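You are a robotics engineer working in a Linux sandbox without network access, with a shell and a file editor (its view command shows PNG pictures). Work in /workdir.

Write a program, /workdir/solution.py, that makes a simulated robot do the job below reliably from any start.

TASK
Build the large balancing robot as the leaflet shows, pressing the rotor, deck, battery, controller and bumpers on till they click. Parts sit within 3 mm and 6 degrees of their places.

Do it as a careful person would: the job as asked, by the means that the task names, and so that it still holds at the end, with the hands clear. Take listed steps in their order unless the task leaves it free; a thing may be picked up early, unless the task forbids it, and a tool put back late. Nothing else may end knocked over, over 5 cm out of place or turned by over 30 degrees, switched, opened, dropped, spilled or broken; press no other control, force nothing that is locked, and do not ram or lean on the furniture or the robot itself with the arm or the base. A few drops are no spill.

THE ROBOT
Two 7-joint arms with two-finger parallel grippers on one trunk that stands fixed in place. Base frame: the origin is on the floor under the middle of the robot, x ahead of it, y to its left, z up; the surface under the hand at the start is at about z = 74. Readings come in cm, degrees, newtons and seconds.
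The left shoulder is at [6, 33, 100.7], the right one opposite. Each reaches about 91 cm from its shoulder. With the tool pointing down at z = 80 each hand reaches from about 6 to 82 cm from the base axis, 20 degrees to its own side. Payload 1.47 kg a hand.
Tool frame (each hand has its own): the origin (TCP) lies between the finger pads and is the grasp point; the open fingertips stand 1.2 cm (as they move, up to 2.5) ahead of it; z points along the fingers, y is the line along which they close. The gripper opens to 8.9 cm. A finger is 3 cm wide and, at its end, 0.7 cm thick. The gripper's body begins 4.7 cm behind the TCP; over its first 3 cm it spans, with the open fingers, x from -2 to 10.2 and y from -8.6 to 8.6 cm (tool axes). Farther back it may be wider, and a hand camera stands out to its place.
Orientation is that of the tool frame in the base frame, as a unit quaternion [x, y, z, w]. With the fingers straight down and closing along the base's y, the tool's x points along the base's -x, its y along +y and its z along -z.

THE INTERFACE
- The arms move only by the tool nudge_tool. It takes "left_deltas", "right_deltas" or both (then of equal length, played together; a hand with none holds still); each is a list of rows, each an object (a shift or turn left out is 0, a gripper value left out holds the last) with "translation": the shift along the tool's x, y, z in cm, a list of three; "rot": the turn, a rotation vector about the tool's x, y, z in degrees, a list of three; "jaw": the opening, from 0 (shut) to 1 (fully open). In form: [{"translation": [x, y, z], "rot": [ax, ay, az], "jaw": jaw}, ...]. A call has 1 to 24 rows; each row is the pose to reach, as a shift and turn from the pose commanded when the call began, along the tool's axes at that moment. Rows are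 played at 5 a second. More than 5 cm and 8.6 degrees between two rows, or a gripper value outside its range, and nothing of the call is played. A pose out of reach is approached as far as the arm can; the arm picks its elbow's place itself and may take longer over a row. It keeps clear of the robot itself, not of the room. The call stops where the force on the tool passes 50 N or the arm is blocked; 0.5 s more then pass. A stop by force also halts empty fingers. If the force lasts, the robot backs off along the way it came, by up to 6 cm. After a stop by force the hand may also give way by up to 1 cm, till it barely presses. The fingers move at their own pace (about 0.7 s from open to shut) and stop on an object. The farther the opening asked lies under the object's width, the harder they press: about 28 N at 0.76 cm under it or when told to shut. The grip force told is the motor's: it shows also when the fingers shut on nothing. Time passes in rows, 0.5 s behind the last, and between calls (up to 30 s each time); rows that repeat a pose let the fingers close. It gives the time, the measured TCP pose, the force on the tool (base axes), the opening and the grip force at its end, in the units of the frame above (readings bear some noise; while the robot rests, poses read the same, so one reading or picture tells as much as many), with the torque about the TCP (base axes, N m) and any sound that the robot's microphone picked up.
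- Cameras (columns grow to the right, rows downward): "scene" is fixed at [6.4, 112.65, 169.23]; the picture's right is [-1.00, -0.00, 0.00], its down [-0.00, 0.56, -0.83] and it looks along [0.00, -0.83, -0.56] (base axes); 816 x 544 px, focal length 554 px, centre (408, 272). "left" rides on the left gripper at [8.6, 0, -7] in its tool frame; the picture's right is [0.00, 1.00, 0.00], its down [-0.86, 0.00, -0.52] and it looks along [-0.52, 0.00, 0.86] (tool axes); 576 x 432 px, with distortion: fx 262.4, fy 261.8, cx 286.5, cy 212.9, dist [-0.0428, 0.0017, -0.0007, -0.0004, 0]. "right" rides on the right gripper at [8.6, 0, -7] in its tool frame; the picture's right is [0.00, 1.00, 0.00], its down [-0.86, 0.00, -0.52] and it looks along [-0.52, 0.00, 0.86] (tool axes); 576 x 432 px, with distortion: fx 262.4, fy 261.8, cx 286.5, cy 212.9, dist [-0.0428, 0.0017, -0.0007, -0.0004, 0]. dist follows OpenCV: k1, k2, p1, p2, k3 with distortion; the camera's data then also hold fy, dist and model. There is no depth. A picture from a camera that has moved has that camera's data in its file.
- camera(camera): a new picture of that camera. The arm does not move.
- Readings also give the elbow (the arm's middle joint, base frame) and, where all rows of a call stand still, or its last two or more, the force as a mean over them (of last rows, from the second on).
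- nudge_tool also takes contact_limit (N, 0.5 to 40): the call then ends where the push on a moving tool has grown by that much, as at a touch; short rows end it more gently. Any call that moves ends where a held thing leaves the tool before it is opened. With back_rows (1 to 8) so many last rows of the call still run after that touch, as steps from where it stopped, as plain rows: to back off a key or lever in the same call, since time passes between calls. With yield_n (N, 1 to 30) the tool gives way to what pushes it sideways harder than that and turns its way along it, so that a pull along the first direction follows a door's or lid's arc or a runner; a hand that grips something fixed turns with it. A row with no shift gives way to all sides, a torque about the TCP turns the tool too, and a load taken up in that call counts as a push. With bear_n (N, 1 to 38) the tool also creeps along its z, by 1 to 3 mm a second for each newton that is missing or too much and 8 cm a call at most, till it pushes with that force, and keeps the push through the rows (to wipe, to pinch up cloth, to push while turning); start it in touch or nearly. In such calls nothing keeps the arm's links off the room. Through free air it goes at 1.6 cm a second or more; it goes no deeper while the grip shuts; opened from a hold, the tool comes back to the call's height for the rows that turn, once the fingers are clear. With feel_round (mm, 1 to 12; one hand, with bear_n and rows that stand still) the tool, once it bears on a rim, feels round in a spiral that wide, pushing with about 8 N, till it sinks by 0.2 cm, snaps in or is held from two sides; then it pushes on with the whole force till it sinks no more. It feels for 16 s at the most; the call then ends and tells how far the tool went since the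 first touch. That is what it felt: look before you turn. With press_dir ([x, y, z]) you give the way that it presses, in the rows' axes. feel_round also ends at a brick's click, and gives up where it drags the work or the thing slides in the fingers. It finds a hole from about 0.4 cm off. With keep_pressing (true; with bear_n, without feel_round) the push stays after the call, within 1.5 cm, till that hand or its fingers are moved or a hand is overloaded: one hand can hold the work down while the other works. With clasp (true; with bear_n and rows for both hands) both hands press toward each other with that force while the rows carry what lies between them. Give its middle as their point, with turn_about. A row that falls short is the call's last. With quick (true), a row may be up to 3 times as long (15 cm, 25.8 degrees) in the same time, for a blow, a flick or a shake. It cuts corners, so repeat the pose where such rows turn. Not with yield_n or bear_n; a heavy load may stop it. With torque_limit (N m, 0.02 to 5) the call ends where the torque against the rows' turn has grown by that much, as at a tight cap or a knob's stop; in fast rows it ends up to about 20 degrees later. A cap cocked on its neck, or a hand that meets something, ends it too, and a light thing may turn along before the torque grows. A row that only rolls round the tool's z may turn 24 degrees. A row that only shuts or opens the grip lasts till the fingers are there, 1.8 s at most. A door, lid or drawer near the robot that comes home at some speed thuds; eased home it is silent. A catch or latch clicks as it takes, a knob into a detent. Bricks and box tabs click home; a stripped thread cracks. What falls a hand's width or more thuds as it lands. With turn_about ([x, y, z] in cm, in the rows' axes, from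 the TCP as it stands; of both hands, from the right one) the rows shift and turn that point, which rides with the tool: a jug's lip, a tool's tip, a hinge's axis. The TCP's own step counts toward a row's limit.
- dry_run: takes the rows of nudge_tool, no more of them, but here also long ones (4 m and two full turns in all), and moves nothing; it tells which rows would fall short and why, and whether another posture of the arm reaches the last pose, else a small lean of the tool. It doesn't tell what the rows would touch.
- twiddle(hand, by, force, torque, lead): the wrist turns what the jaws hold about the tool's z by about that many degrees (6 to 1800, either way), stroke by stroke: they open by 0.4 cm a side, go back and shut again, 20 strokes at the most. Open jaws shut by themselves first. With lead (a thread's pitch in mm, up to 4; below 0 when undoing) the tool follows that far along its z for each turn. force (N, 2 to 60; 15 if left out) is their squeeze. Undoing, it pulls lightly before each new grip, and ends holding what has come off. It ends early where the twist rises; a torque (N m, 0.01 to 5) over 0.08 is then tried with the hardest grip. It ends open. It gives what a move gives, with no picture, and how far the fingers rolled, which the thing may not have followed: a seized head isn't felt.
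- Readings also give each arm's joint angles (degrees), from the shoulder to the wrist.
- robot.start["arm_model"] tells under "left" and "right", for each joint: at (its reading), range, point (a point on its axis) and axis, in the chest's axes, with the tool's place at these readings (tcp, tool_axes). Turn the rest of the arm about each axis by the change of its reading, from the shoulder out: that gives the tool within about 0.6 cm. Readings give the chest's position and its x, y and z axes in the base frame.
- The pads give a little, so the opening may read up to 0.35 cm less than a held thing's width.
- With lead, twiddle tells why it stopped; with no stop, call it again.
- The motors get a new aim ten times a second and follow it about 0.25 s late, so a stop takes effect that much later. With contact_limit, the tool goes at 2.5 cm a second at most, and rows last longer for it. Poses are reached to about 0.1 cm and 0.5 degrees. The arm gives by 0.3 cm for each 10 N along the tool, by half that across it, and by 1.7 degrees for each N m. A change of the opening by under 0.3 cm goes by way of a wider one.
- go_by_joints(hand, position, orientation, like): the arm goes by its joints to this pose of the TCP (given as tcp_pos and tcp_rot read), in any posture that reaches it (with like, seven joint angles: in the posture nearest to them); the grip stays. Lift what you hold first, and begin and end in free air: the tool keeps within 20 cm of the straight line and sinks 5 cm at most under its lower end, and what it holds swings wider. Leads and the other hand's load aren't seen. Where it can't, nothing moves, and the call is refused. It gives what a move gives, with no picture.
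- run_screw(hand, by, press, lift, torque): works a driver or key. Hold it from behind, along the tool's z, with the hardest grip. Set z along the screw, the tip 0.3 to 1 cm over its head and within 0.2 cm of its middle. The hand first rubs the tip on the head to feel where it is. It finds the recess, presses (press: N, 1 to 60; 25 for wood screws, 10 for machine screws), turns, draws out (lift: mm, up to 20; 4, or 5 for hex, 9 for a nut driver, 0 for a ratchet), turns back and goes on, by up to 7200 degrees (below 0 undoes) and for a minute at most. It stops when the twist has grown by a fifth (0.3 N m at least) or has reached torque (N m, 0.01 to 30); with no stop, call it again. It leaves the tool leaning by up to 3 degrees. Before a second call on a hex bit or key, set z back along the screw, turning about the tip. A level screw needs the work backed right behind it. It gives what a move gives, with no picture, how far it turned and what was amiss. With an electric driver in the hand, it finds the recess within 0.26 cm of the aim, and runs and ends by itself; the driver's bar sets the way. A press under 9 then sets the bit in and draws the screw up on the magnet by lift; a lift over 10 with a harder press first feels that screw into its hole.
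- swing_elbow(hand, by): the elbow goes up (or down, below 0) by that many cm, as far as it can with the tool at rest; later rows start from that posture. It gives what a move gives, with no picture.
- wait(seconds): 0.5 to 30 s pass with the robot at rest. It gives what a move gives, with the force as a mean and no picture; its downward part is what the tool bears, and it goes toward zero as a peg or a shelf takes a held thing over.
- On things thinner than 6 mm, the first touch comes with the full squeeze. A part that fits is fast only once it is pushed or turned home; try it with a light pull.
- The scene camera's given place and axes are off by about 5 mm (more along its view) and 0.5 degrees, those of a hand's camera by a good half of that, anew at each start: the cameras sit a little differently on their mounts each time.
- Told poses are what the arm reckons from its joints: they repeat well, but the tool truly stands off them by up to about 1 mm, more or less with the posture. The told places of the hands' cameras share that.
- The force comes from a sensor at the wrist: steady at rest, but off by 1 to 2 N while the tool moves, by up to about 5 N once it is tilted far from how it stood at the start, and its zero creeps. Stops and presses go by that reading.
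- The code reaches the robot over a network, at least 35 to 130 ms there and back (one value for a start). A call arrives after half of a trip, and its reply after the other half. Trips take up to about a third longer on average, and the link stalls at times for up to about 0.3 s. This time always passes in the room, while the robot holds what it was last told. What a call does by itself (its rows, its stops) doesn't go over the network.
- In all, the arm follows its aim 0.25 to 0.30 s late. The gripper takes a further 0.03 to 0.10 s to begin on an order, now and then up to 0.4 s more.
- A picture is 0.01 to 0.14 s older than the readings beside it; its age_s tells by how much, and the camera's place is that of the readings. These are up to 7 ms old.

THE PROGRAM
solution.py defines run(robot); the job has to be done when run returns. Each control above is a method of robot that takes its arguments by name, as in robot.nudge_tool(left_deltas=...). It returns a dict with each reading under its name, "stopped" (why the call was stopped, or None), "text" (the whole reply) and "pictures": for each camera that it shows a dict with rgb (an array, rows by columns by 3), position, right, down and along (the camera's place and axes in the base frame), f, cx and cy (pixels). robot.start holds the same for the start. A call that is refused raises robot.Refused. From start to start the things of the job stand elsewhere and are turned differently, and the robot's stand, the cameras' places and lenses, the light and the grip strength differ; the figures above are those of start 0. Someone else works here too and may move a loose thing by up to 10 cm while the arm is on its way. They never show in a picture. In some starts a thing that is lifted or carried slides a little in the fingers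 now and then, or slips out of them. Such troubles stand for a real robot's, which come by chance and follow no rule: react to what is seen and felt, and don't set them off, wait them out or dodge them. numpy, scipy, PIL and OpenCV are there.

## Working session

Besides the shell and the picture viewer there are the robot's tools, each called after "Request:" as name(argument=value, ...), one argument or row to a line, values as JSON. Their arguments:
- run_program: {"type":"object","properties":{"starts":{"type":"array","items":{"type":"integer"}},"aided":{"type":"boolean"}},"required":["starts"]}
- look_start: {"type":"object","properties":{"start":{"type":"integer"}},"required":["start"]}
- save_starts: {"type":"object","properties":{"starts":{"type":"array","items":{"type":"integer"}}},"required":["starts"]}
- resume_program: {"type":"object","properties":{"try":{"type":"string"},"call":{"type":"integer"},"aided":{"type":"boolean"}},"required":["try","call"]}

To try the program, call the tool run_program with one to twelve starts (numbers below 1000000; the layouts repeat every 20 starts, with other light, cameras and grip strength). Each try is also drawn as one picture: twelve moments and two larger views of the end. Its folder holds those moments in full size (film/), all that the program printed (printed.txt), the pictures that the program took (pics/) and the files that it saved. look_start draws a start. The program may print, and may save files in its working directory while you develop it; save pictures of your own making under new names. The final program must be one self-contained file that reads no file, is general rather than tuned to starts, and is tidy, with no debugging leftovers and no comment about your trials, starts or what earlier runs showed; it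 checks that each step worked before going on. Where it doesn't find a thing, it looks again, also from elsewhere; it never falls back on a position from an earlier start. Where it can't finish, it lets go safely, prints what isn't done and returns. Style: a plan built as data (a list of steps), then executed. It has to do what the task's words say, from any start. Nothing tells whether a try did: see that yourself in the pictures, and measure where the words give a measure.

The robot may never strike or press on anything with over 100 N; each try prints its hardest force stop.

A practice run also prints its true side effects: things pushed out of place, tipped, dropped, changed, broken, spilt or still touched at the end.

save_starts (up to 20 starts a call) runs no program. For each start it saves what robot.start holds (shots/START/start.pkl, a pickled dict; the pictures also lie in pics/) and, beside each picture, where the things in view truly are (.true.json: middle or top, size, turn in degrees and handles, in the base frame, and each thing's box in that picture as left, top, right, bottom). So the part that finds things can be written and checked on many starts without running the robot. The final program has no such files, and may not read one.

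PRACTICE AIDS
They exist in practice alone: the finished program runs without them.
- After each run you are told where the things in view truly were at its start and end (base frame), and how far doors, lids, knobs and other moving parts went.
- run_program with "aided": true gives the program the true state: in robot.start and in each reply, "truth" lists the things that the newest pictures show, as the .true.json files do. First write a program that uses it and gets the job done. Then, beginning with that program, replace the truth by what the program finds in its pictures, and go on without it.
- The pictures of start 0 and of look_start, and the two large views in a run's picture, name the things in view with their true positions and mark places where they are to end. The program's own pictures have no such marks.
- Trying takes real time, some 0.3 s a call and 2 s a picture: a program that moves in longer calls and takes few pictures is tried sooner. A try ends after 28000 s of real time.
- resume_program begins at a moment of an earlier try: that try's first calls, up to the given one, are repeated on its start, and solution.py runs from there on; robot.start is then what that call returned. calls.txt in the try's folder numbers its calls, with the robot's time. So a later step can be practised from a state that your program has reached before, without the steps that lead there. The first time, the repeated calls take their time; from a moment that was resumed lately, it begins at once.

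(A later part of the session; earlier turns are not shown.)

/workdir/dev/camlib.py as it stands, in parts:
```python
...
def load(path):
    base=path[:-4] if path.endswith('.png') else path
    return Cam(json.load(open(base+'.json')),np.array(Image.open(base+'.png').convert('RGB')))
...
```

```bash
cd /workdir && cat src/d_find.py && cat src/e_arm.py && cat dev/dv.py dev/data.py dev/t4.py dev/e1.py
```

```text
# ---------------------------------------------------------------- finding things on the table

CELL = 0.35
GRID_X, GRID_Y = np.arange(14, 92, CELL), np.arange(-66, 76, CELL)
SYMMETRY = {'rotor': 0, 'bumper': 0, 'top': 90, 'battery': 180, 'post rack': 180, 'face rack': 180}
ON_TABLE = (1.0, 1.0, 0.01, 0.02, 0.02, 8.0)


def tones(rgb):
    """Log brightness, redness and blueness."""
    r, g, b = np.moveaxis(np.log(np.maximum(rgb, 0) + 12), -1, 0)
    return np.stack([(r + g + b) / 3, r - g, b - g], -1)


def likeness(rgb, colour):
    """How much each pixel looks like a colour of the palette, from 0 to 1."""
    return np.exp(-0.5 * np.sum(((tones(rgb) - tones(PALETTE[colour])) / SPREAD[colour]) ** 2, -1))


def template(shape):
    """The shape seen from above with a ring of table round it: points by (colour, height)."""
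    corners = shape.corners[:, :2]
    xs, ys = (np.arange(low - 1.5, high + 1.5, CELL / 2) for low, high in zip(corners.min(0), corners.max(0)))
    spots = np.stack(np.meshgrid(xs, ys, indexing='ij'), -1)
    eye = np.array([0, 0, 1e4])
    rays = unit(np.c_[spots.reshape(-1, 2), np.zeros(spots.size // 2)] - eye)
    depth, colour = (a.reshape(spots.shape[:2]) for a in cast([Thing('', shape, np.eye(4))], eye, rays))
    height = np.where(np.isfinite(depth), eye[2] + depth * rays[:, 2].reshape(depth.shape), 0).round()
    gap = cv2.distanceTransform((colour == COLOUR_ID['table']).astype(np.uint8), cv2.DIST_L2, 3) * CELL / 2
    low = cv2.erode((height < 7).astype(np.uint8), np.ones((19, 19))) > 0
    usable = (((gap == 0) & (height < 7)) | ((gap > 0.4) & (gap < 1.4) & low)) & (colour != COLOUR_ID['unsure'])
    layers = {}
    for c in np.unique(colour[usable]):
        chosen = usable & (colour == c)
        if chosen.sum() * (CELL / 2) ** 2 > 0.02 * np.sqrt(colour.size) * CELL:
            for z in np.unique(height[chosen]):
                layers[c, z] = spots[chosen & (height == z)], 1 / chosen.sum()
    return layers


class Survey:
    """Several views laid over one another on level planes above the table."""

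    def __init__(self, views):
        self.views = views
        self.maps, self.planes = {}, {}
        self.open = []
        for view in views:
            height, width = view.image.shape[:2]
            pixels = np.stack(np.meshgrid(np.arange(2, width, 4), np.arange(2, height, 4)), -1)
            depth = cast(view.occluders([]), view.pose[:3, 3], view.rays(pixels))[0]
            free = cv2.erode(np.isinf(depth).reshape(pixels.shape[:2]).astype(np.float32), np.ones((3, 3)))
            self.open.append(cv2.resize(free, (width, height)))

    def plane(self, height):
        if height not in self.planes:
            grid = np.stack(np.meshgrid(GRID_X, GRID_Y, [TABLE_Z + height], indexing='ij'), -1)[:, :, 0]
            self.planes[height] = []
            for view, free in zip(self.views, self.open):
                pixels = view.project(grid.reshape(-1, 3)).reshape(*grid.shape[:2], 2)
                nearness = (40 / np.linalg.norm(grid - view.pose[:3, 3], axis=-1)) ** 4
                weight = view.sample(pixels, free) * view.inside(pixels) * nearness
                self.planes[height].append((view.sample(pixels), weight.astype(np.float32)))
        return self.planes[height]

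    def map(self, colour, height):
        if (colour, height) not in self.maps:
            plane = self.plane(height)
            total = sum(likeness(rgb, colour) * weight for rgb, weight in plane)
            self.maps[colour, height] = (total / (sum(weight for _, weight in plane) + 0.01)).astype(np.float32)
        return self.maps[colour, height]

    def candidates(self, kind, count):
        """The best matches of a kind of thing, as (score, pose)."""
        layers = template(SHAPES[kind])
        radius = max(np.linalg.norm(spots, axis=1).max() for spots, _ in layers.values())
        half = int(radius / CELL) + 1
        yaws = np.arange(0, SYMMETRY.get(kind, 360) or 1, min(15, 45 / radius))
        if kind == 'leaflet':
            yaws = np.arange(-120, -59, 2)
        colours = {colour for colour, _ in layers}
        best, best_yaw = np.zeros((2, len(GRID_X), len(GRID_Y)))
        for yaw in yaws:
            shares = dict.fromkeys(colours, 0)
            for (colour, height), (spots, weight) in layers.items():
                kernel = np.zeros((2 * half + 1,) * 2, np.float32)
                cells = np.round(spots @ pose(yaw=yaw)[:2, :2].T / CELL).astype(int) + half
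                np.add.at(kernel, tuple(cells.T), weight)
                shares[colour] += cv2.filter2D(self.map(colour, height), -1, kernel, borderType=cv2.BORDER_CONSTANT)
            score = np.prod([np.maximum(share, 0) + 0.01 for share in shares.values()], 0) ** (1 / len(colours))
            best_yaw[score > best] = yaw
            best = np.maximum(best, score)
        peaks = np.argwhere((best == cv2.dilate(best, np.ones((7, 7)))) & (best > 0.2))
        peaks = peaks[np.argsort(-best[tuple(peaks.T)])[:count]]
        return [(best[i, j], pose(GRID_X[i], GRID_Y[j], TABLE_Z, best_yaw[i, j])) for i, j in peaks]


# ---------------------------------------------------------------- the arms

SHOULDERS = {'left': np.array([6.0, 33.0, 100.7]), 'right': np.array([6.0, -33.0, 100.7])}
WRIST_BEHIND, WRIST_ASIDE, ARM_SPAN = 24.7, 7.6, 63.3
ROLL_GAP = 25.0
FULL_WIDTH = 8.88
DOWN = pose(pitch=180)


def tool_pose(x, y, z, yaw, lean=0.0):
    """Fingers down. At yaw 0 the camera is on the robot's side; `lean` lifts the fingers from it."""
    return pose(x, y, z, yaw) @ pose(pitch=-lean) @ DOWN


def tool_yaw(T):
    return float(np.degrees(np.arctan2(-T[0, 1], T[1, 1])))


class Arm:
    """One arm with its gripper and camera."""

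    def __init__(self, robot, name):
        self.robot, self.name = robot, name
        self.shoulder = SHOULDERS[name]
        self.mount = np.eye(4)
        self.sounds = []
        self.read(robot.start)

    def read(self, reply):
        self.pose = np.eye(4)
        self.pose[:3, :3] = Rotation.from_quat(reply[self.name + '_tcp_rot']).as_matrix()
        self.pose[:3, 3] = reply[self.name + '_tcp_pos']
        self.force = np.array(reply[self.name + '_ft_force'], float)
        self.width = reply[self.name + '_width']
        self.joints = np.array(reply[self.name + '_joint angles'], float)
        self.stopped = reply['stopped']
        self.reply = reply
        return reply

    def look(self):
        picture = self.read(self.robot.camera(camera=self.name))['pictures'][self.name]
        return View(picture, self.pose[:3, 3], self.mount, hand_shape(self.width))

    def bearing(self, T):
        dx, dy = T[:2, 3] - self.shoulder[:2]
        return float(np.degrees(np.arctan2(dy, dx)))

    def roll(self, T):
        """The last joint's turn from the middle of its range, with the elbow upright."""
        return wrap(tool_yaw(T) - self.bearing(T) - 180)

    def stretch(self, T):
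        """Distance from the shoulder to the wrist with the tool at T."""
        towards = T[:3, 3] - WRIST_BEHIND * T[:3, 2] - self.shoulder
        along = towards @ T[:3, 2]
        return float(np.hypot(along, np.linalg.norm(towards - along * T[:3, 2]) - WRIST_ASIDE))

    def reaches(self, T):
        return 24 < self.stretch(T) <= ARM_SPAN and abs(self.roll(T)) <= 180 - ROLL_GAP

    def play(self, poses, width=None, **options):
        """One call that takes the tool through these poses."""
        rows = []
        for T in poses:
            step = untwist(inv(self.pose) @ T)
            rows.append({'translation': step[:3].tolist(), 'rot': step[3:].tolist()})
            if width is not None:
                rows[-1]['jaw'] = float(np.clip(width / FULL_WIDTH, 0, 1))
        return self.read(self.robot.nudge_tool(**{self.name + '_deltas': rows}, **options))

    def follow(self, poses, width=None, **options):
        """Plays a path of any length; False if the arm was stopped on it."""
        for first in range(0, len(poses), 23):
            chunk = poses[first:first + 23]
            self.play([*line(self.pose, chunk[0]), *chunk[1:]][:24], width, **options)
            if self.stopped:
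                return False
        return True

    def sweep(self, start, end):
        """A path round the shoulder on which the last joint stays off its stops."""
        def polar(T):
            lean = np.degrees(np.arcsin(np.clip(T[2, 0], -1, 1)))
            return np.array([np.linalg.norm(T[:2, 3] - self.shoulder[:2]), self.bearing(T), T[2, 3],
                             self.roll(T), lean])

        a, b = polar(start), polar(end)
        change = b - a
        distance = np.linalg.norm([change[0], np.radians(change[1]) * max(a[0], b[0]), change[2]])
        turn = np.hypot(change[1] + change[3], change[4])
        path = []
        for share in eased(max(distance / 4.5, turn / 8.0)):
            radius, bearing, z, roll, lean = a + share * change
            x, y = self.shoulder[:2] + radius * np.array([np.cos(np.radians(bearing)), np.sin(np.radians(bearing))])
            path.append(tool_pose(x, y, z, bearing + roll + 180, lean))
        return path


def eased(count):
    """Shares of a way of `count` full steps, with a half step at each end."""
    if count <= 0.5:
        return np.array([1.0])
    steps = np.r_[0.5, np.ones(int(np.ceil(count)) - 1), 0.5]
    return np.cumsum(steps) / steps.sum()


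def line(start, end, step=4.8):
    """A straight path in rows of at most `step` cm and 8.4 degrees."""
    change = untwist(inv(start) @ end)
    count = int(np.ceil(max(np.linalg.norm(change[:3]) / step, np.linalg.norm(change[3:]) / 8.4, EPS)))
    return [start @ twist(change * k / count) for k in range(1, count + 1)]

import sys,glob,json,os,pickle,time
import numpy as np, cv2
from PIL import Image
_src=''.join(open(f).read() for f in sorted(glob.glob('/workdir/src/[a-y]_*.py')))
exec(compile(_src,'src','exec'),globals())
np.set_printoptions(precision=3,suppress=True,linewidth=200)
def pic(path):
    d=json.load(open(path+'.json')); d['rgb']=np.array(Image.open(path+'.png').convert('RGB')); return d
def thing(kind,x,y,yaw,z=0): return Thing(kind,SHAPES[kind],pose(x,y,TABLE_Z+z,yaw))
def overlay(view,things,scene,S=4,pad=15,box_=None,wire=False,size=None):
    E=[Edges(view,t,scene) for t in things]; E=[e for e in E if len(e)]
    allp=np.concatenate([view.project(apply(t.pose,t.shape.corners)) for t in things])
    allp=allp[allp[:,0]>-98]
    x0,y0=np.maximum(allp.min(0)-pad,0).astype(int); x1,y1=np.minimum(allp.max(0)+pad,[576,432]).astype(int)
    if box_: x0,y0,x1,y1=box_
    if size: S=size/max(x1-x0,y1-y0,1)
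    im=np.clip(255*(np.clip(view.image[y0:y1,x0:x1],0,None)/230.)**0.8,0,255).astype(np.uint8)
    im=cv2.resize(im,None,fx=S,fy=S,interpolation=cv2.INTER_CUBIC)
    f=lambda p:tuple(np.round(((p-[x0,y0]+0.5)*S-0.5)*16).astype(int).tolist())
    if wire:
        for t in things:
            P=apply(t.pose,t.shape.points); eye=view.pose[:3,3]; d=np.linalg.norm(P-eye,axis=1)
            vis=cast(view.occluders(list({id(q):q for q in [t,*scene]}.values())),eye,(P-eye)/d[:,None])[0]>d-0.04
            for p in view.project(P[vis]): cv2.circle(im,f(p),10,(0,255,255),-1,cv2.LINE_AA,4)
    for e in E:
        P,g,o,c=e.measure(3)
        for p,oo,cc in zip(view.project(P),o,c):
            cv2.circle(im,f(p),16,(255,0,255) if cc>0.2 and abs(oo)<0.7 else (255,255,0) if cc>0.2 else (255,0,0),-1,cv2.LINE_AA,4)
    return im[::-1,::-1]
def sheet(ims,cols,out='/workdir/v/m.png'):
    w=max(i.shape[1] for i in ims);h=max(i.shape[0] for i in ims)
    M=np.zeros((h*((len(ims)+cols-1)//cols),w*cols,3),np.uint8)
    for k,im in enumerate(ims): M[k//cols*h:k//cols*h+im.shape[0],k%cols*w:k%cols*w+im.shape[1]]=im
    Image.fromarray(M).save(out)
def pp(T): 
    e=Rotation.from_matrix(T[:3,:3]).as_euler('ZYX',degrees=True)
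    return '(%.2f %.2f %.2f | %.2f %.2f %.2f)'%(*T[:3,3],*e)
from dv import *
KIND={'cube floor plate':'floor','slotted post':'post','plain face':'plain face','blue drive face':'drive face','cube top plate':'top','brass rotor':'rotor','orange deck':'deck','black battery':'battery','green controller':'controller','round bumper':'bumper'}
def truth_things(s):
    T={}
    for c in ['scene','left','right']:
        for t in json.load(open(f'/workdir/shots/{s%20}/pics/000_{c}.true.json'))['things']: T[(t['name'],tuple(t['centre']))]=t
    out=[]
    for t in T.values():
        k=KIND[t['name']]; x,y,_=t['centre']; yaw=t['yaw']
        th=thing(k,x,y,yaw,t['foot_top_z'][0]-74)
        if k=='drive face': th.pose=th.pose@pose(0,0.7,0)
        out.append(th)
    for rack,kinds in (('post rack',['post']),('face rack',['plain face','drive face'])):
        P=[t for t in out if t.kind in kinds]; c=np.mean([t.pose[:3,3] for t in P],0)
        P.sort(key=lambda t:t.pose[0,3]); d=P[-1].pose[:2,3]-P[0].pose[:2,3]
        yaw=np.degrees(np.arctan2(d[1],d[0]))-90
        out.append(thing(rack,c[0],c[1],yaw))
    return out
def views_of(run,h,width=8.88,mount=np.eye(4)):
    H=hand_shape(width); fs=sorted(glob.glob(f'/workdir/runs/{run}/pics/*_{h}.png'))[1:]
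    P=[pic(f[:-4]) for f in fs]
    if os.path.exists(f'/workdir/runs/{run}/log.pkl'):
        tcp=[T[:3,3] for n,T,told,q in pickle.load(open(f'/workdir/runs/{run}/log.pkl','rb')) if n==h]
    else:
        tcp=[np.array(p['position'])-np.array([p['right'],p['down'],p['along']]).T@CAMERA_MOUNT[:3,:3].T@CAMERA_MOUNT[:3,3] for p in P]
    return [View(p,t,mount,H) for p,t in zip(P,tcp)]
from data import *
for s in (0,1,3,6,9,13,16):
    run=f'007_start{s}'
    V=views_of(run,'left')[:4]+views_of(run,'right')[:4]
    t0=time.time(); S=Survey(V); tr=truth_things(s); out=[]
    for kind in ('floor','face rack','post rack','top','deck','rotor','battery','controller','bumper','leaflet'):
        C=S.candidates(kind,6 if kind=='bumper' else 2); T=[t for t in tr if t.kind==kind]
        txt=kind+':'
        for sc,P in C:
            if T:
                t=min(T,key=lambda t:np.linalg.norm(t.pose[:2,3]-P[:2,3])); d=np.linalg.norm(t.pose[:2,3]-P[:2,3]); a=wrap(yaw_of(P)-yaw_of(t.pose),SYMMETRY.get(kind,360) or 1e-3)
            if T and d<1.5: txt+=' %.2f[%.1f,%.0f]'%(sc,d,a)
            else: txt+=' %.2f@%.0f,%.0f'%(sc,P[0,3],P[1,3])+(',%.0f'%yaw_of(P) if kind=='leaflet' else '')
        out.append(txt)
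    print(s,'%.0fs'%(time.time()-t0),' | '.join(out))
    if s in(1,16):
        pl=S.plane(0); im=sum(a*w[...,None] for a,w in pl)/(sum(w for a,w in pl)[...,None]+1e-3)
        globals()['im%d'%s]=cv2.resize(np.clip(im,0,255).astype(np.uint8)[::-1,::-1],None,fx=2,fy=2)
sheet([im1,im16],2)
import time
LOG=[]
def extra(a):
    return [l for l in a.reply['text'].split('\n') if not l.startswith(('left_','right_','chest','time_s','left joints','right joints'))]
def st(a,tag=''):
    if not a.stopped: return
    print(tag,a.reply['time_s'],np.round(a.pose[:3,3],2),'F',a.force,'w',a.width,'q',a.joints,'stop',a.stopped,extra(a))
def run(robot):
    L,R=Arm(robot,'left'),Arm(robot,'right')
    t0=time.time()
    def go(a,T,**k):
        a.follow(a.sweep(a.pose,T),**k)
    for a,(x,y) in ((R,(47,-27)),(L,(46,27))):
        st(a,'start')
        j7=a.joints[6]*(-1 if a.name=='right' else 1)
        b=a.bearing(pose(x,y))
        rolls=[-135,-45,45,135] if a.roll(a.pose)<0 else [135,45,-45,-135]
        for r in rolls:
            go(a,tool_pose(x,y,107,b+r+180)); v=a.look(); st(a,r)
            LOG.append((a.name,a.pose,v.told,a.joints))
        if a is R: go(a,tool_pose(35,-45,107,b+r+180-20))
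    tr={}
    for t in L.reply.get('truth',[])+R.reply.get('truth',[]): tr[(t['name'],tuple(t['centre']))]=t
    for t in robot.start['truth']: tr[(t['name'],tuple(t['centre']))]=t
    import json; json.dump(list(tr.values()),open('truth.json','w'))
    fl=[t for t in tr.values() if 'floor' in t['name']][0]
    x,y,_=fl['centre']; a=L; b=a.bearing(pose(x,y))
    for r in rolls[::-1]:
        go(a,tool_pose(x,y,95,b+r+180)); v=a.look(); st(a,r)
        LOG.append((a.name,a.pose,v.told,a.joints))
    import pickle; pickle.dump(LOG,open('log.pkl','wb'))
    if TEST:
        yaw=min([fl['yaw']+90*k for k in range(4)],key=lambda w:abs(wrap(w-b-180)))
        go(a,tool_pose(x,y,95,yaw),width=5); a.follow(line(a.pose,tool_pose(x,y,78.4,yaw),3),contact_limit=8); st(a,'down')
        a.play([a.pose]*4,width=0); st(a,'grip'); a.look()
        a.follow(line(a.pose,raised(a.pose,1),0.5),contact_limit=15); st(a,'lift');  a.look()
        if not a.stopped:
            a.follow(line(a.pose,pose(-8,-1)@a.pose,2),contact_limit=15); st(a,'shift')
            a.follow(line(a.pose,raised(a.pose,-1.5),0.3),contact_limit=5); st(a,'set')
        a.play([a.pose]*4,width=5); a.follow(line(a.pose,raised(a.pose,17))); st(a,'up'); a.look()
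TEST=False
```

View /workdir/start0/pics/000_scene.png

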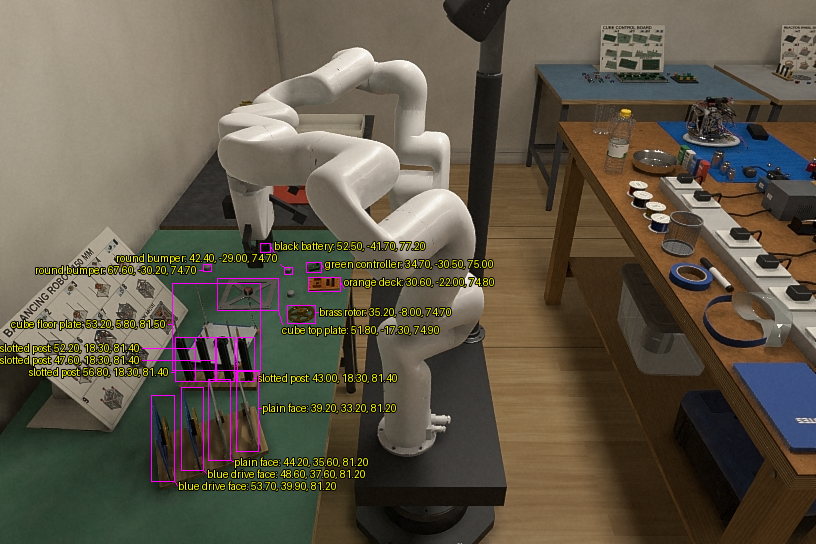

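```bash
cd /workdir && ls runs/003_start0/pics runs/004_start0/pics runs/005_start0/pics | grep png | tr '\n' ' ' && cat dev/mont.py && ls v && cat runs/006_start0/printed.txt | head -30; cat runs/006_start0/calls.txt | tail -20
```

```text
000_left.png 000_right.png 000_scene.png 004_left.png 007_left.png 009_left.png 011_left.png 013_left.png 016_left.png 018_left.png 021_left.png 023_left.png 025_left.png 028_left.png 030_left.png 000_left.png 000_right.png 000_scene.png 004_left.png 006_left.png 008_left.png 011_left.png 013_left.png 015_left.png 019_left.png 023_left.png 025_left.png 027_left.png 031_right.png 033_right.png 036_right.png 039_right.png 041_right.png 043_right.png 046_right.png 048_right.png 050_right.png 054_right.png 056_right.png 060_right.png 062_right.png 000_left.png 000_right.png 000_scene.png 006_left.png 007_right.png 011_left.png 012_right.png 014_left.png 015_right.png 017_left.png 018_right.png 021_left.png 022_right.png 024_left.png 025_right.png 027_left.png 028_right.png 032_left.png 033_right.png 036_left.png 037_right.png 042_left.png 043_right.png import sys
from PIL import Image, ImageDraw
# usage: mont.py out cols scale [rot] files...
out=sys.argv[1]; cols=int(sys.argv[2]); sc=float(sys.argv[3]); fs=sys.argv[4:]
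rot=False; crop=None
if fs[0]=='rot': rot=True; fs=fs[1:]
if fs[0].startswith('crop='): crop=tuple(int(v) for v in fs[0][5:].split(',')); fs=fs[1:]
ims=[]
for f in fs:
    im=Image.open(f).convert('RGB')
    if crop: im=im.crop(crop)
    if rot: im=im.rotate(180)
    im=im.resize((int(im.width*sc),int(im.height*sc)),Image.LANCZOS)
    ImageDraw.Draw(im).text((3,3),f.split('/')[-1],fill=(255,255,0)); ims.append(im)
w=max(i.width for i in ims);h=max(i.height for i in ims)
M=Image.new('RGB',(w*cols,h*((len(ims)+cols-1)//cols)))
for k,im in enumerate(ims): M.paste(im,(k%cols*w,k//cols*h))
M.save(out)
cal0.pkl
left0.png
m.png
m2.png
right0.png
scene0.png
sets.pkl
start 0.0 [ 43.63 -15.42 100.46] F [0. 0. 0.] w 8.88 q [  83.3  -19.9  -51.6  122.6  -16.4   70.9 -141.1] stop None []
roll 154.95893847332854 141.1
135 1.8 [ 47.   -27.03 107.03] F [0.  0.1 0.1] w 8.88 q [  69.1  -22.   -50.4  112.8  -16.9   81.9 -120.3] stop None []
   cam [ 0.01  -0.044  0.066 -0.012 -0.064  0.128]
45 5.2 [ 47.01 -26.98 106.94] F [-0.1 -0.1  0. ] w 8.88 q [ 51.8 -16.1 -37.5 112.9  -9.9  80.4 -35.9] stop None []
   cam [ 0.04  -0.059  0.05   0.108 -0.058  0.212]
-45 8.5 [ 46.95 -27.   107.05] F [-0.3 -0.1 -0.1] w 8.88 q [ 38.6 -14.6 -26.4 113.5  -6.5  79.5  50.8] stop None []
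   cam [ 0.012 -0.06   0.07   0.092 -0.15  -0.006]
-135 11.8 [ 47.05 -27.01 107.01] F [-0.1  0.1 -0.3] w 8.88 q [ 28.5 -13.4 -17.8 113.4  -4.1  79.2 138.7] stop None []
   cam [-0.018 -0.051  0.039 -0.084 -0.064  0.069]
start 0.0 [ 36.58  14.   108.4 ] F [0. 0. 0.] w 8.88 q [  61.3  -25.3  -23.   119.9   -9.6   83.7 -138.5] stop None []
roll -148.1464424922661 -138.5
-135 15.8 [ 46.01  27.02 107.02] F [-0.1 -0.1 -0.1] w 8.88 q [  48.4  -17.8  -33.8  114.7  -10.    80.6 -126. ] stop None []
   cam [-0.092  0.07  -0.022 -0.103 -0.029  0.085]
-45 19.1 [ 46.    26.97 106.97] F [ 0.   0.2 -0.3] w 8.88 q [ 33.7 -15.8 -21.7 115.1  -5.8  79.5 -39.6] stop None []
   cam [-0.057 -0.066 -0.174  0.016 -0.078  0.114]
45 22.5 [ 45.97  27.01 107.04] F [-0.3 -0.1  0.1] w 8.88 q [ 23.8 -15.1 -13.2 115.3  -3.6  79.3  47.9] stop None []
   cam [ 0.127 -0.017 -0.1    0.046 -0.078  0.103]
135 25.8 [ 46.01  26.99 106.96] F [-0.8  0.  -0.1] w 8.88 q [ 12.1 -14.4  -3.2 115.   -0.6  79.5 135.9] stop None []
   cam [ 0.046  0.089 -0.043 -0.076 -0.071 -0.108]
real 30.144600868225098
135 28.5 [53.14  5.7  95.12] F [-0.2 -0.2  0.1] w 8.88 q [ 23.1  15.    7.8 100.8  -2.2  64.3 136.5] stop None []
   cam [ 0.072  0.069 -0.04  -0.004 -0.026  0.207] 50.62402410202962
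45 31.8 [53.15  5.82 94.96] F [-0.2  0.   0.1] w 8.88 q [ 14.9  15.5  16.8 101.   -4.9  64.1  48.1] stop None []
   cam [ 0.084 -0.041 -0.144  0.093 -0.114  0.039] 50.484945629743095
-45 35.1 [53.23  5.82 94.95] F [-0.1  0.3  0.2] w 8.88 q [  6.4  16.6  26.5 100.8  -8.   64.5 -39.3] stop None []
   cam [-0.08  -0.032 -0.155 -0.024 -0.042  0.109] 50.52564767547616
-135 38.5 [53.19  5.83 95.02] F [-0.1 -0.2  0. ] w 8.88 q [  -0.8   18.    35.   100.4  -11.1   65.2 -127.4] stop None []
   cam [-0.074  0.097 -0.066 -0.09  -0.056  0.176] 50.64799406926844
down 50.7 [53.23  5.69 78.37] F [ 0.  -0.1  0.2] w 5.0 q [ 18.1  29.2  12.8 110.6  -9.5  40.9  29.5] stop None []
20 26.2 s camera
21 28.5 s nudge_tool
22 28.5 s camera
23 31.8 s nudge_tool
24 31.9 s camera
25 35.1 s nudge_tool
26 35.2 s camera
27 38.5 s nudge_tool
28 38.6 s camera
29 43.4 s nudge_tool
30 50.7 s nudge_tool
31 52.7 s nudge_tool
32 52.8 s camera
33 54.1 s nudge_tool
34 54.1 s camera
35 58.0 s nudge_tool
36 59.1 s nudge_tool
37 61.0 s nudge_tool
38 63.2 s nudge_tool
39 63.3 s camera
```

```bash
cd /workdir && python dev/mont.py v/m.png 3 0.9 rot runs/004_start0/pics/0{04,06,08,11,13,15,19,23,25,27}_left.png runs/004_start0/pics/0{31,33}_right.png && python dev/mont.py v/m2.png 3 1.0 rot runs/003_start0/pics/0{04,07,09,11,13,16}_left.png
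```

```text
(no output)
```

View /workdir/v/m.png

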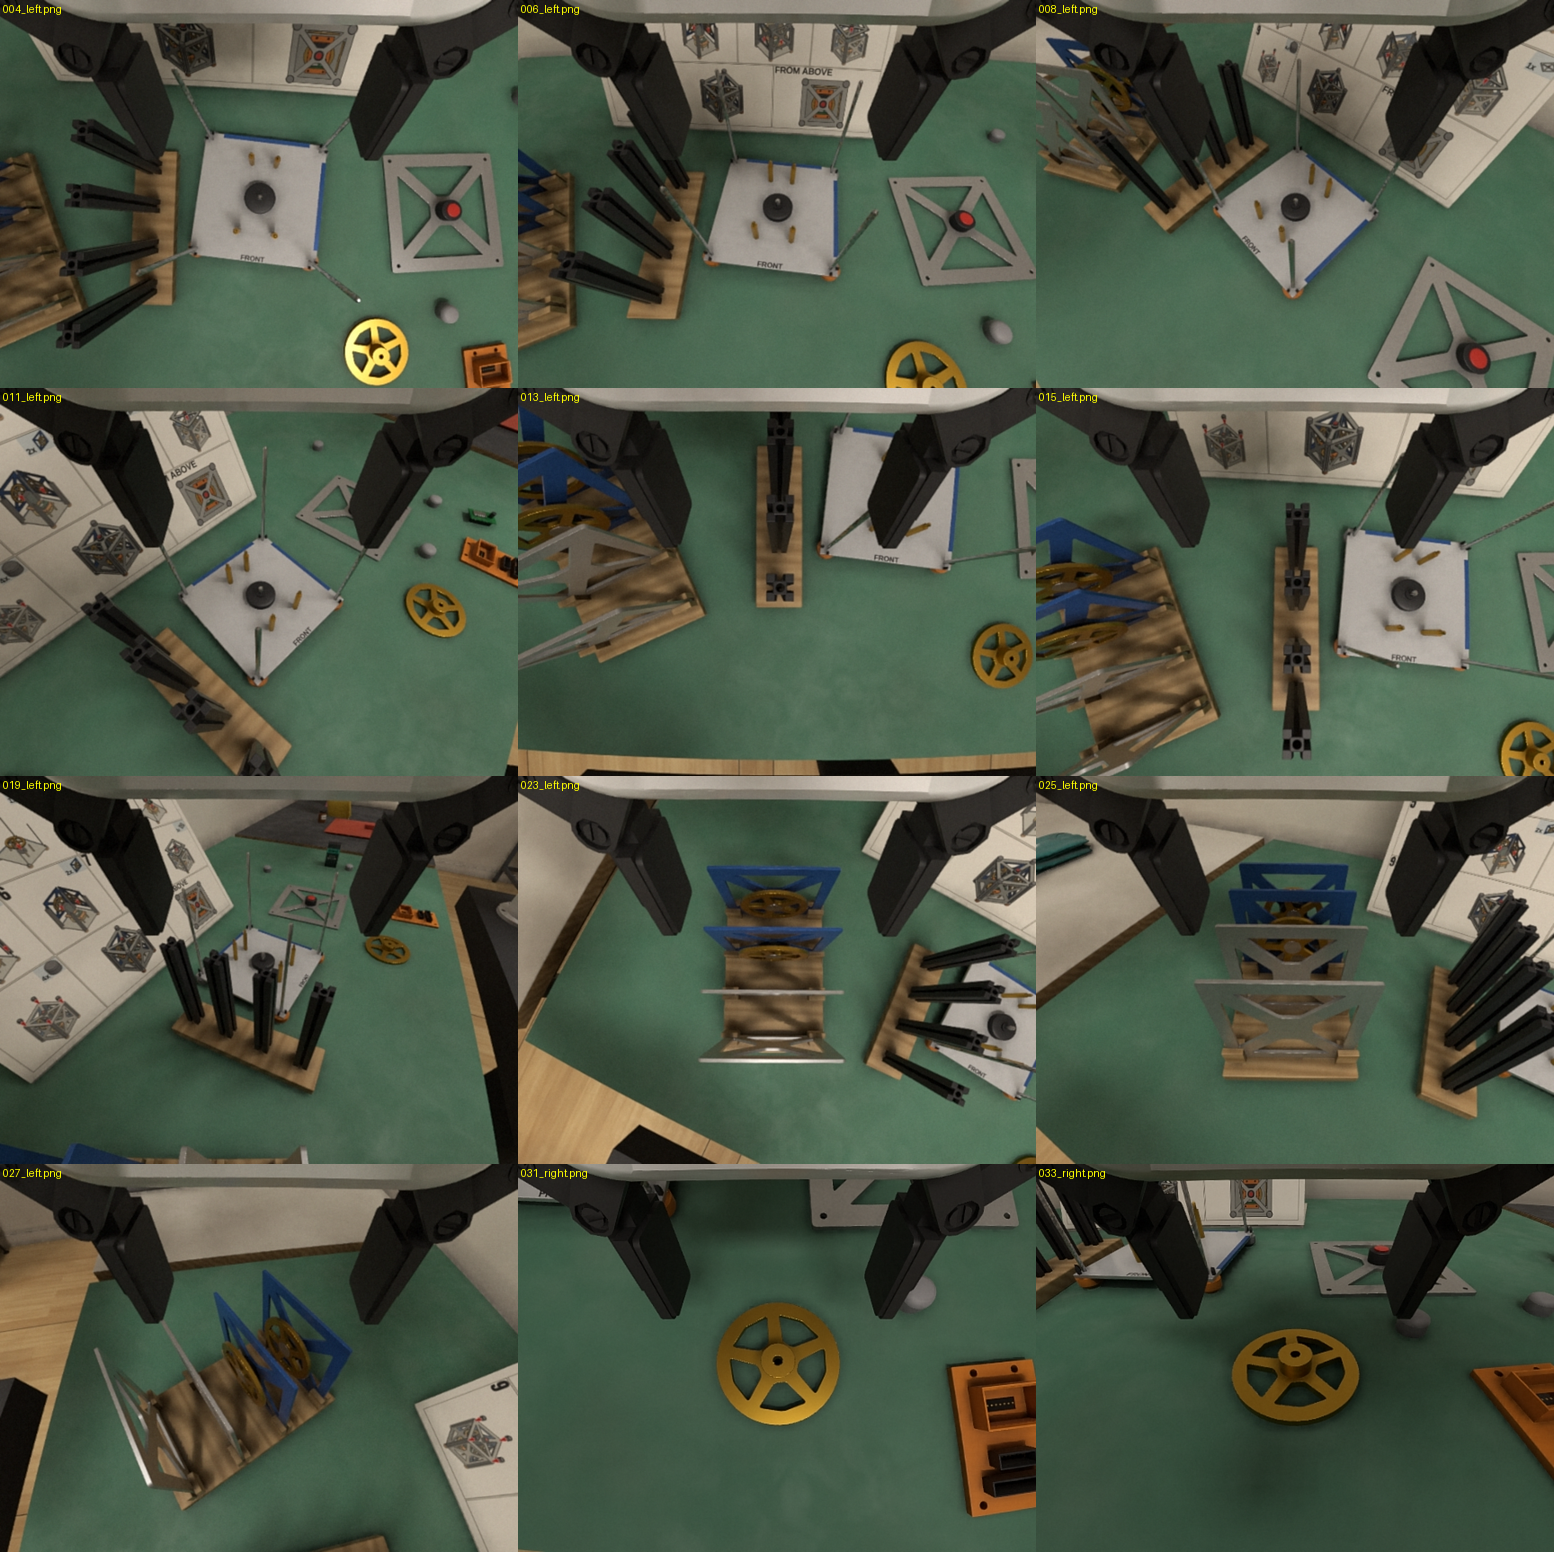

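View /workdir/v/m2.png

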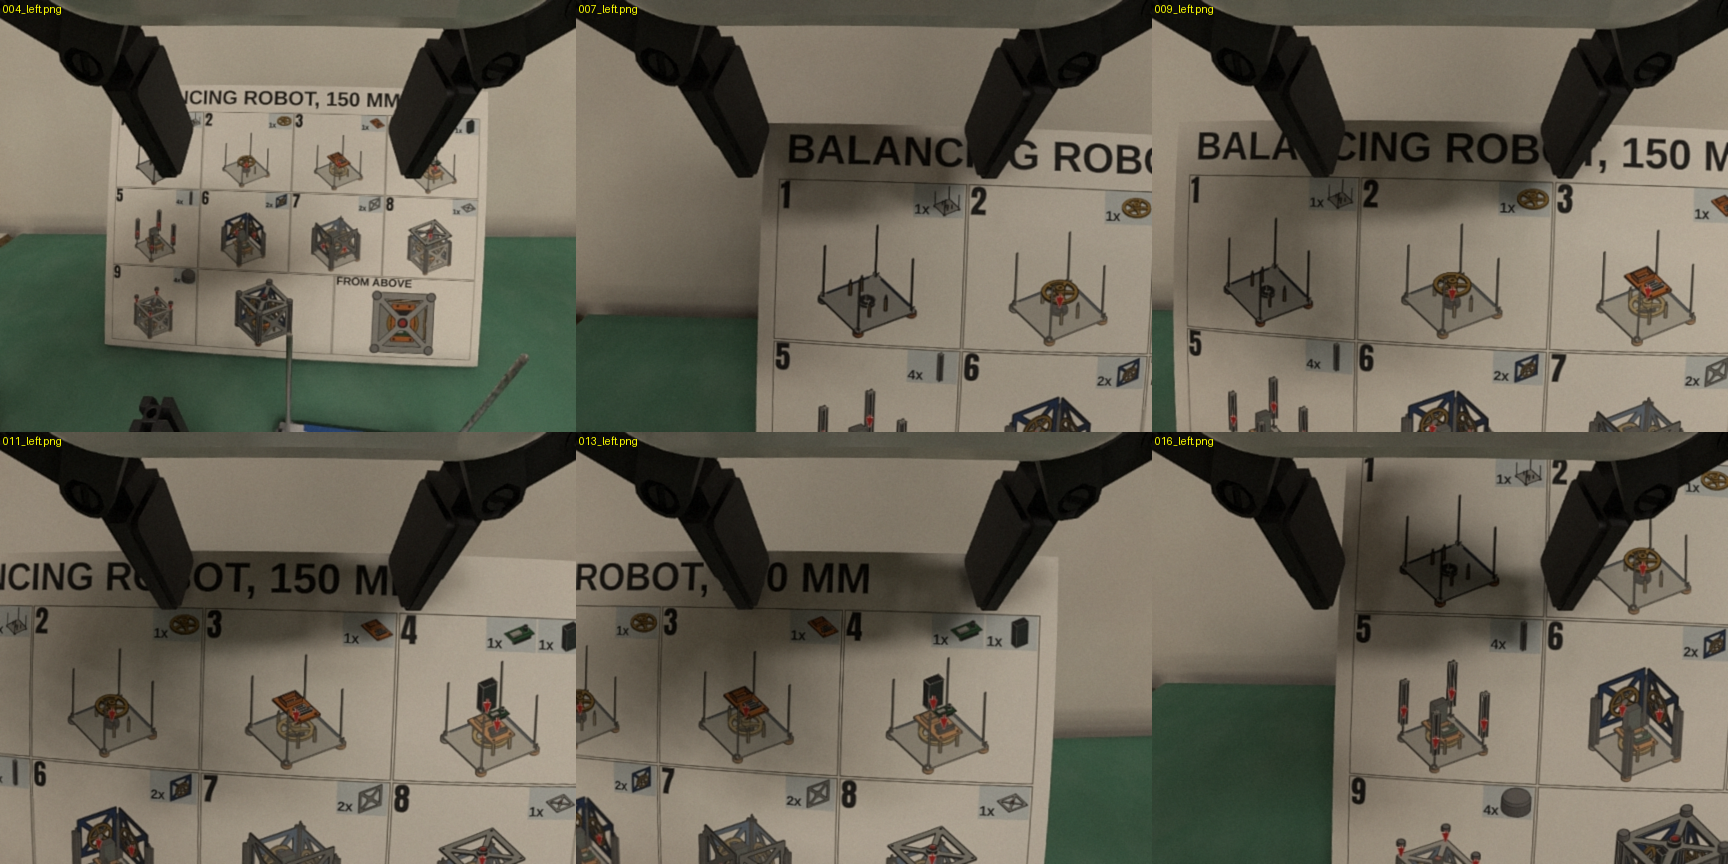

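```bash
cd /workdir && tail -8 runs/006_start0/printed.txt; ls runs/006_start0 runs/007_start1; python - <<'E'
import pickle
d=pickle.load(open('shots/0/start.pkl','rb'))
print({k:(v if k not in('pictures','arm_model','text') else '...') for k,v in d.items()})
print({k:v for k,v in d['pictures']['left'].items() if k!='rgb'})
E
cat runs/007_start1/truth.json | head -c 900; python dev/mont.py v/m.png 4 0.8 rot runs/004_start0/pics/0{36,39,41,43,46,48,50,54,56,60,62}_right.png runs/006_start0/pics/032_left.png
```

```text
-135 38.5 [53.19  5.83 95.02] F [-0.1 -0.2  0. ] w 8.88 q [  -0.8   18.    35.   100.4  -11.1   65.2 -127.4] stop None []
   cam [-0.074  0.097 -0.066 -0.09  -0.056  0.176] 50.64799406926844
down 50.7 [53.23  5.69 78.37] F [ 0.  -0.1  0.2] w 5.0 q [ 18.1  29.2  12.8 110.6  -9.5  40.9  29.5] stop None []
grip 52.7 [53.25  5.77 78.42] F [0.  0.3 0.4] w 3.51 q [ 18.   29.2  12.8 110.6  -9.5  40.9  29.3] stop None []
lift 54.1 [53.23  5.77 79.4 ] F [-0.5  0.1 -2.2] w 0.49 q [ 17.9  28.1  13.  110.5  -9.1  42.2  29.2] stop None []
shift 58.0 [45.26  4.73 79.38] F [ 0.5  0.  -3.6] w 0.49 q [ 20.7  18.6  15.1 125.4  -8.2  36.5  34.6] stop None []
set 59.1 [45.25  4.74 79.38] F [ 0.4  0.1 -3.2] w 0.49 q [ 20.7  18.6  15.1 125.4  -8.1  36.6  34.6] stop stopped in row 3 (left hand): the force on the tool changed by as much as was asked; the commanded pose now lies on the row's line, as far along as the tool got ["stopped in row 3 (left hand): the force on the tool changed by as much as was asked; the commanded pose now lies on the row's line, as far along as the tool got"]
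up 63.2 [45.29  4.77 96.33] F [-0.1  0.2 -0.1] w 5.05 q [ 18.9   2.8  17.1 114.5  -1.   62.4  29.4] stop None []
runs/006_start0:
calls.txt
film
film.png
pics
printed.txt
solution.py
truth.json

runs/007_start1:
calls.txt
film
film.png
log.pkl
pics
printed.txt
solution.py
truth.json
{'stopped': None, 'text': '...', 'time_s': 0.0, 'left_tcp_pos': [36.58, 14.0, 108.4], 'left_tcp_rot': [0.0, 1.0, 0.0, 0.0], 'left_ft_force': [0.0, 0.0, 0.0], 'left_torque': [0.0, 0.0, 0.0], 'left_width': 8.88, 'left_grip_force': 0.1, 'left_joint angles': [61.3, -25.3, -23.0, 119.9, -9.6, 83.7, -138.5], 'left_elbow': [3.91, 41.08, 129.29], 'right_tcp_pos': [43.63, -15.42, 100.46], 'right_tcp_rot': [0.0, 1.0, 0.0, 0.0], 'right_ft_force': [0.0, 0.0, 0.0], 'right_torque': [0.0, 0.0, 0.0], 'right_width': 8.88, 'right_grip_force': 0.0, 'right_joint angles': [83.3, -19.9, -51.6, 122.6, -16.4, 70.9, -141.1], 'right_elbow': [9.3, -40.31, 129.39], 'chest position': [-0.0, -0.0, 100.69], 'chest axes': [[1.0, -0.0002, 0.0], [0.0002, 1.0, 0.0], [0.0, 0.0, 1.0]], 'pictures': '...', 'arm_model': '...'}
{'position': array([ 28.06,  13.92, 115.52]), 'right': array([1.6e-03, 1.0e+00, 9.0e-04]), 'down': array([ 0.8558, -0.0019,  0.5173]), 'along': array([ 5.173e-01, -1.000e-04, -8.558e-01]), 'f': 262.4, 'cx': 286.5, 'cy': 212.9, 'fy': 261.8, 'dist': array([-0.0428,  0.0017, -0.0007, -0.0004,  0.    ]), 'model': 'radial', 'age_s': 0.023}
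[{"name": "cube floor plate", "centre": [61.4, 19.5, 81.5], "size": [15.2, 15.2, 15.0], "yaw": 23.0, "tilt": 0, "foot_top_z": [74.0, 89.0]}, {"name": "slotted post", "centre": [37.9, 37.9, 81.4], "size": [1.6, 1.6, 12.1], "yaw": -89.0, "tilt": 0, "foot_top_z": [75.4, 87.5]}, {"name": "slotted post", "centre": [42.5, 38.0, 81.4], "size": [1.6, 1.6, 12.1], "yaw": -89.0, "tilt": 0, "foot_top_z": [75.4, 87.5]}, {"name": "slotted post", "centre": [47.1, 38.2, 81.4], "size": [1.6, 1.6, 12.1], "yaw": -89.0, "tilt": 0, "foot_top_z": [75.4, 87.5]}, {"name": "slotted post", "centre": [51.7, 38.3, 81.4], "size": [1.6, 1.6, 12.1], "yaw": -89.0, "tilt": 0, "foot_top_z": [75.4, 87.5]}, {"name": "plain face", "centre": [49.4, 49.9, 81.2], "size": [12.1, 0.3, 12.1], "yaw": -55.0, "tilt": 0, "foot_top_z": [75.2, 87.3]}, {"name": "plain face", "centre": [54.0, 53.1, 81.2], "size": [12.1, 0.3, 12.1], "yaw"Traceback (most recent call last):
  File "/workdir/dev/mont.py", line 10, in <module>
    im=Image.open(f).convert('RGB')
       ~~~~~~~~~~^^^
    fp = builtins.open(filename, "rb")
FileNotFoundError: [Errno 2] No such file or directory: 'runs/006_start0/pics/032_left.png'
```

View /workdir/v/m.png

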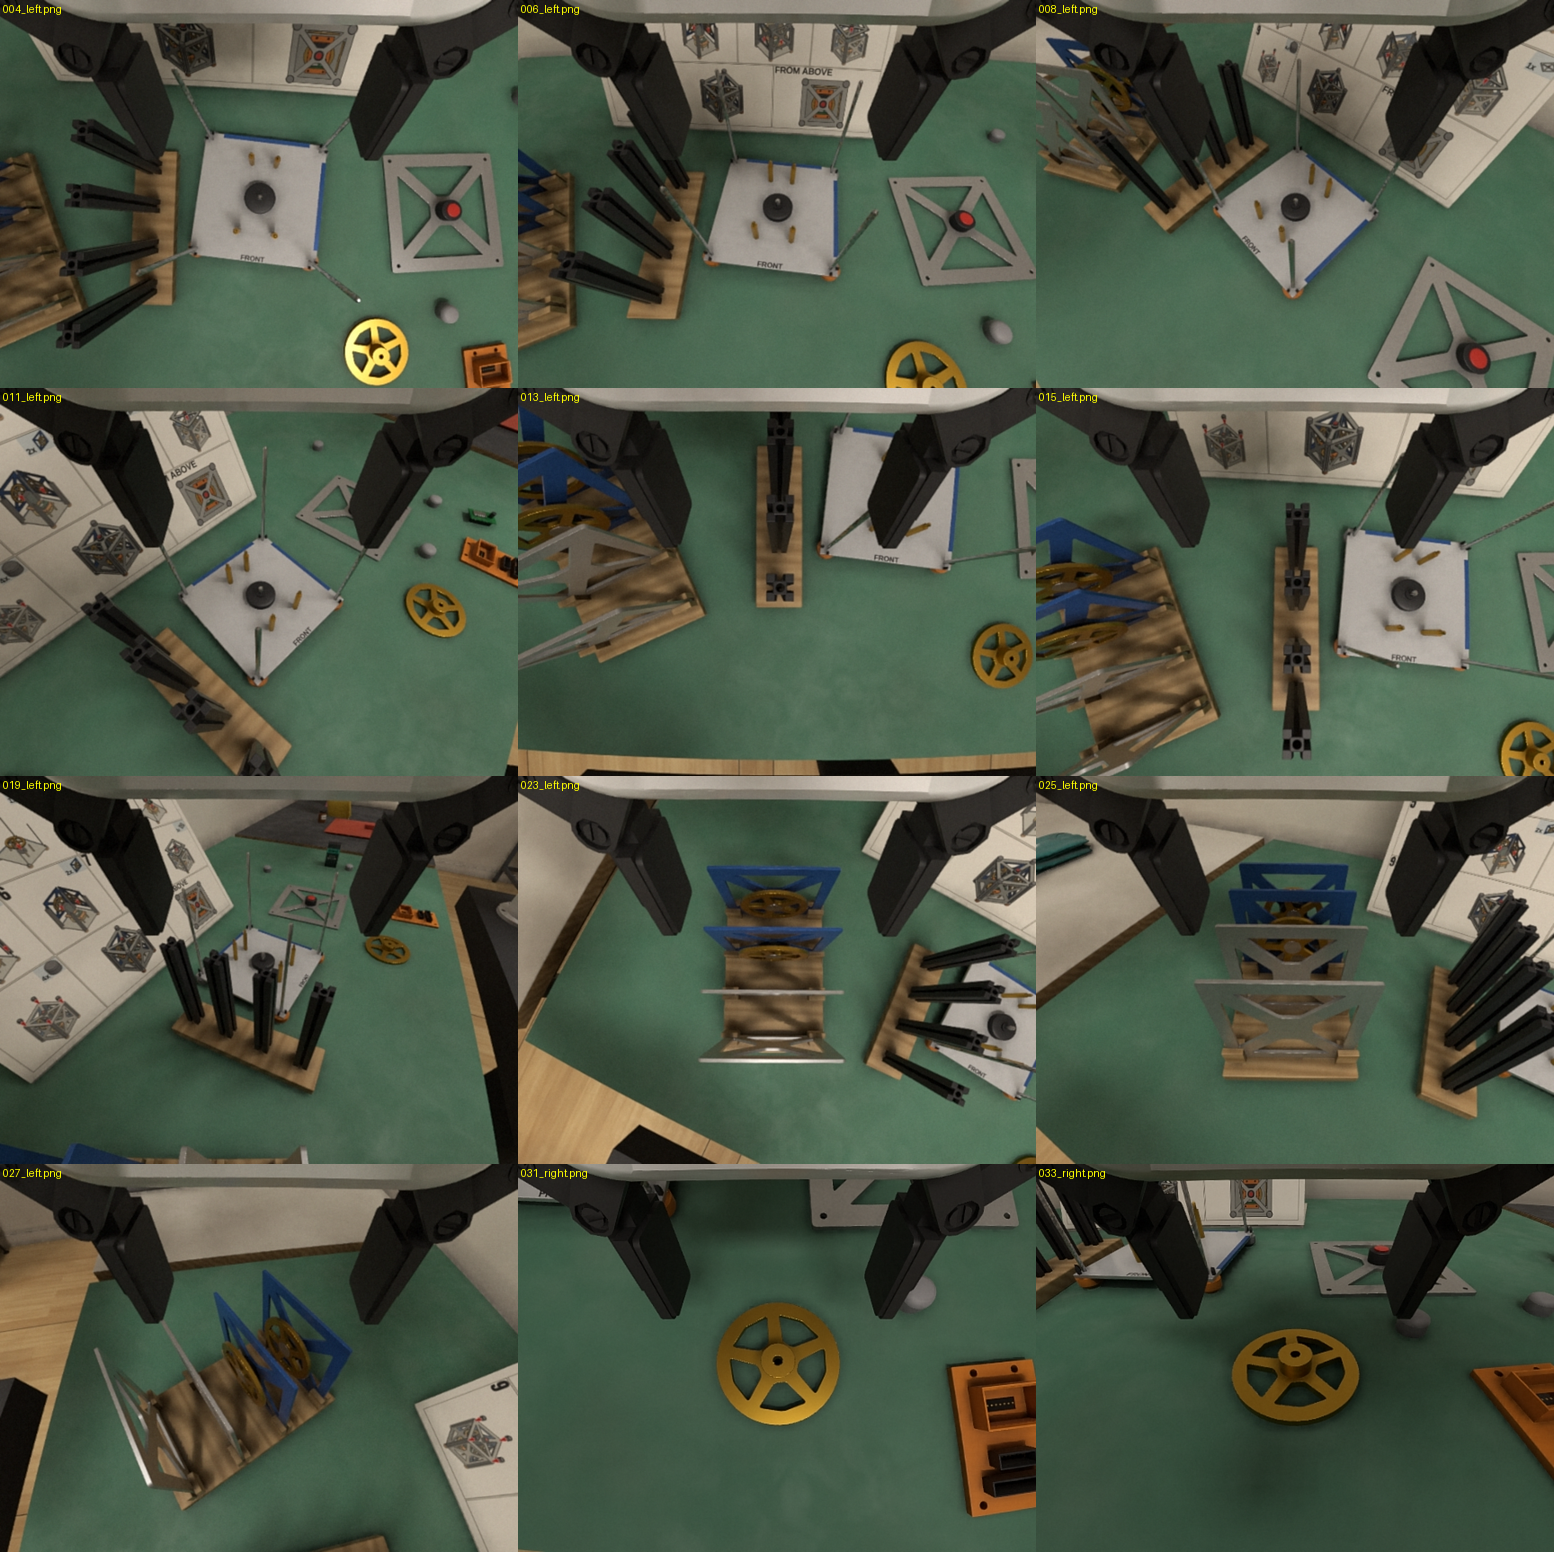

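```bash
cd /workdir && python dev/mont.py v/m.png 4 0.75 rot runs/004_start0/pics/0{36,39,43,46,48,50,54,60}_right.png
```

```text
(no output)
```

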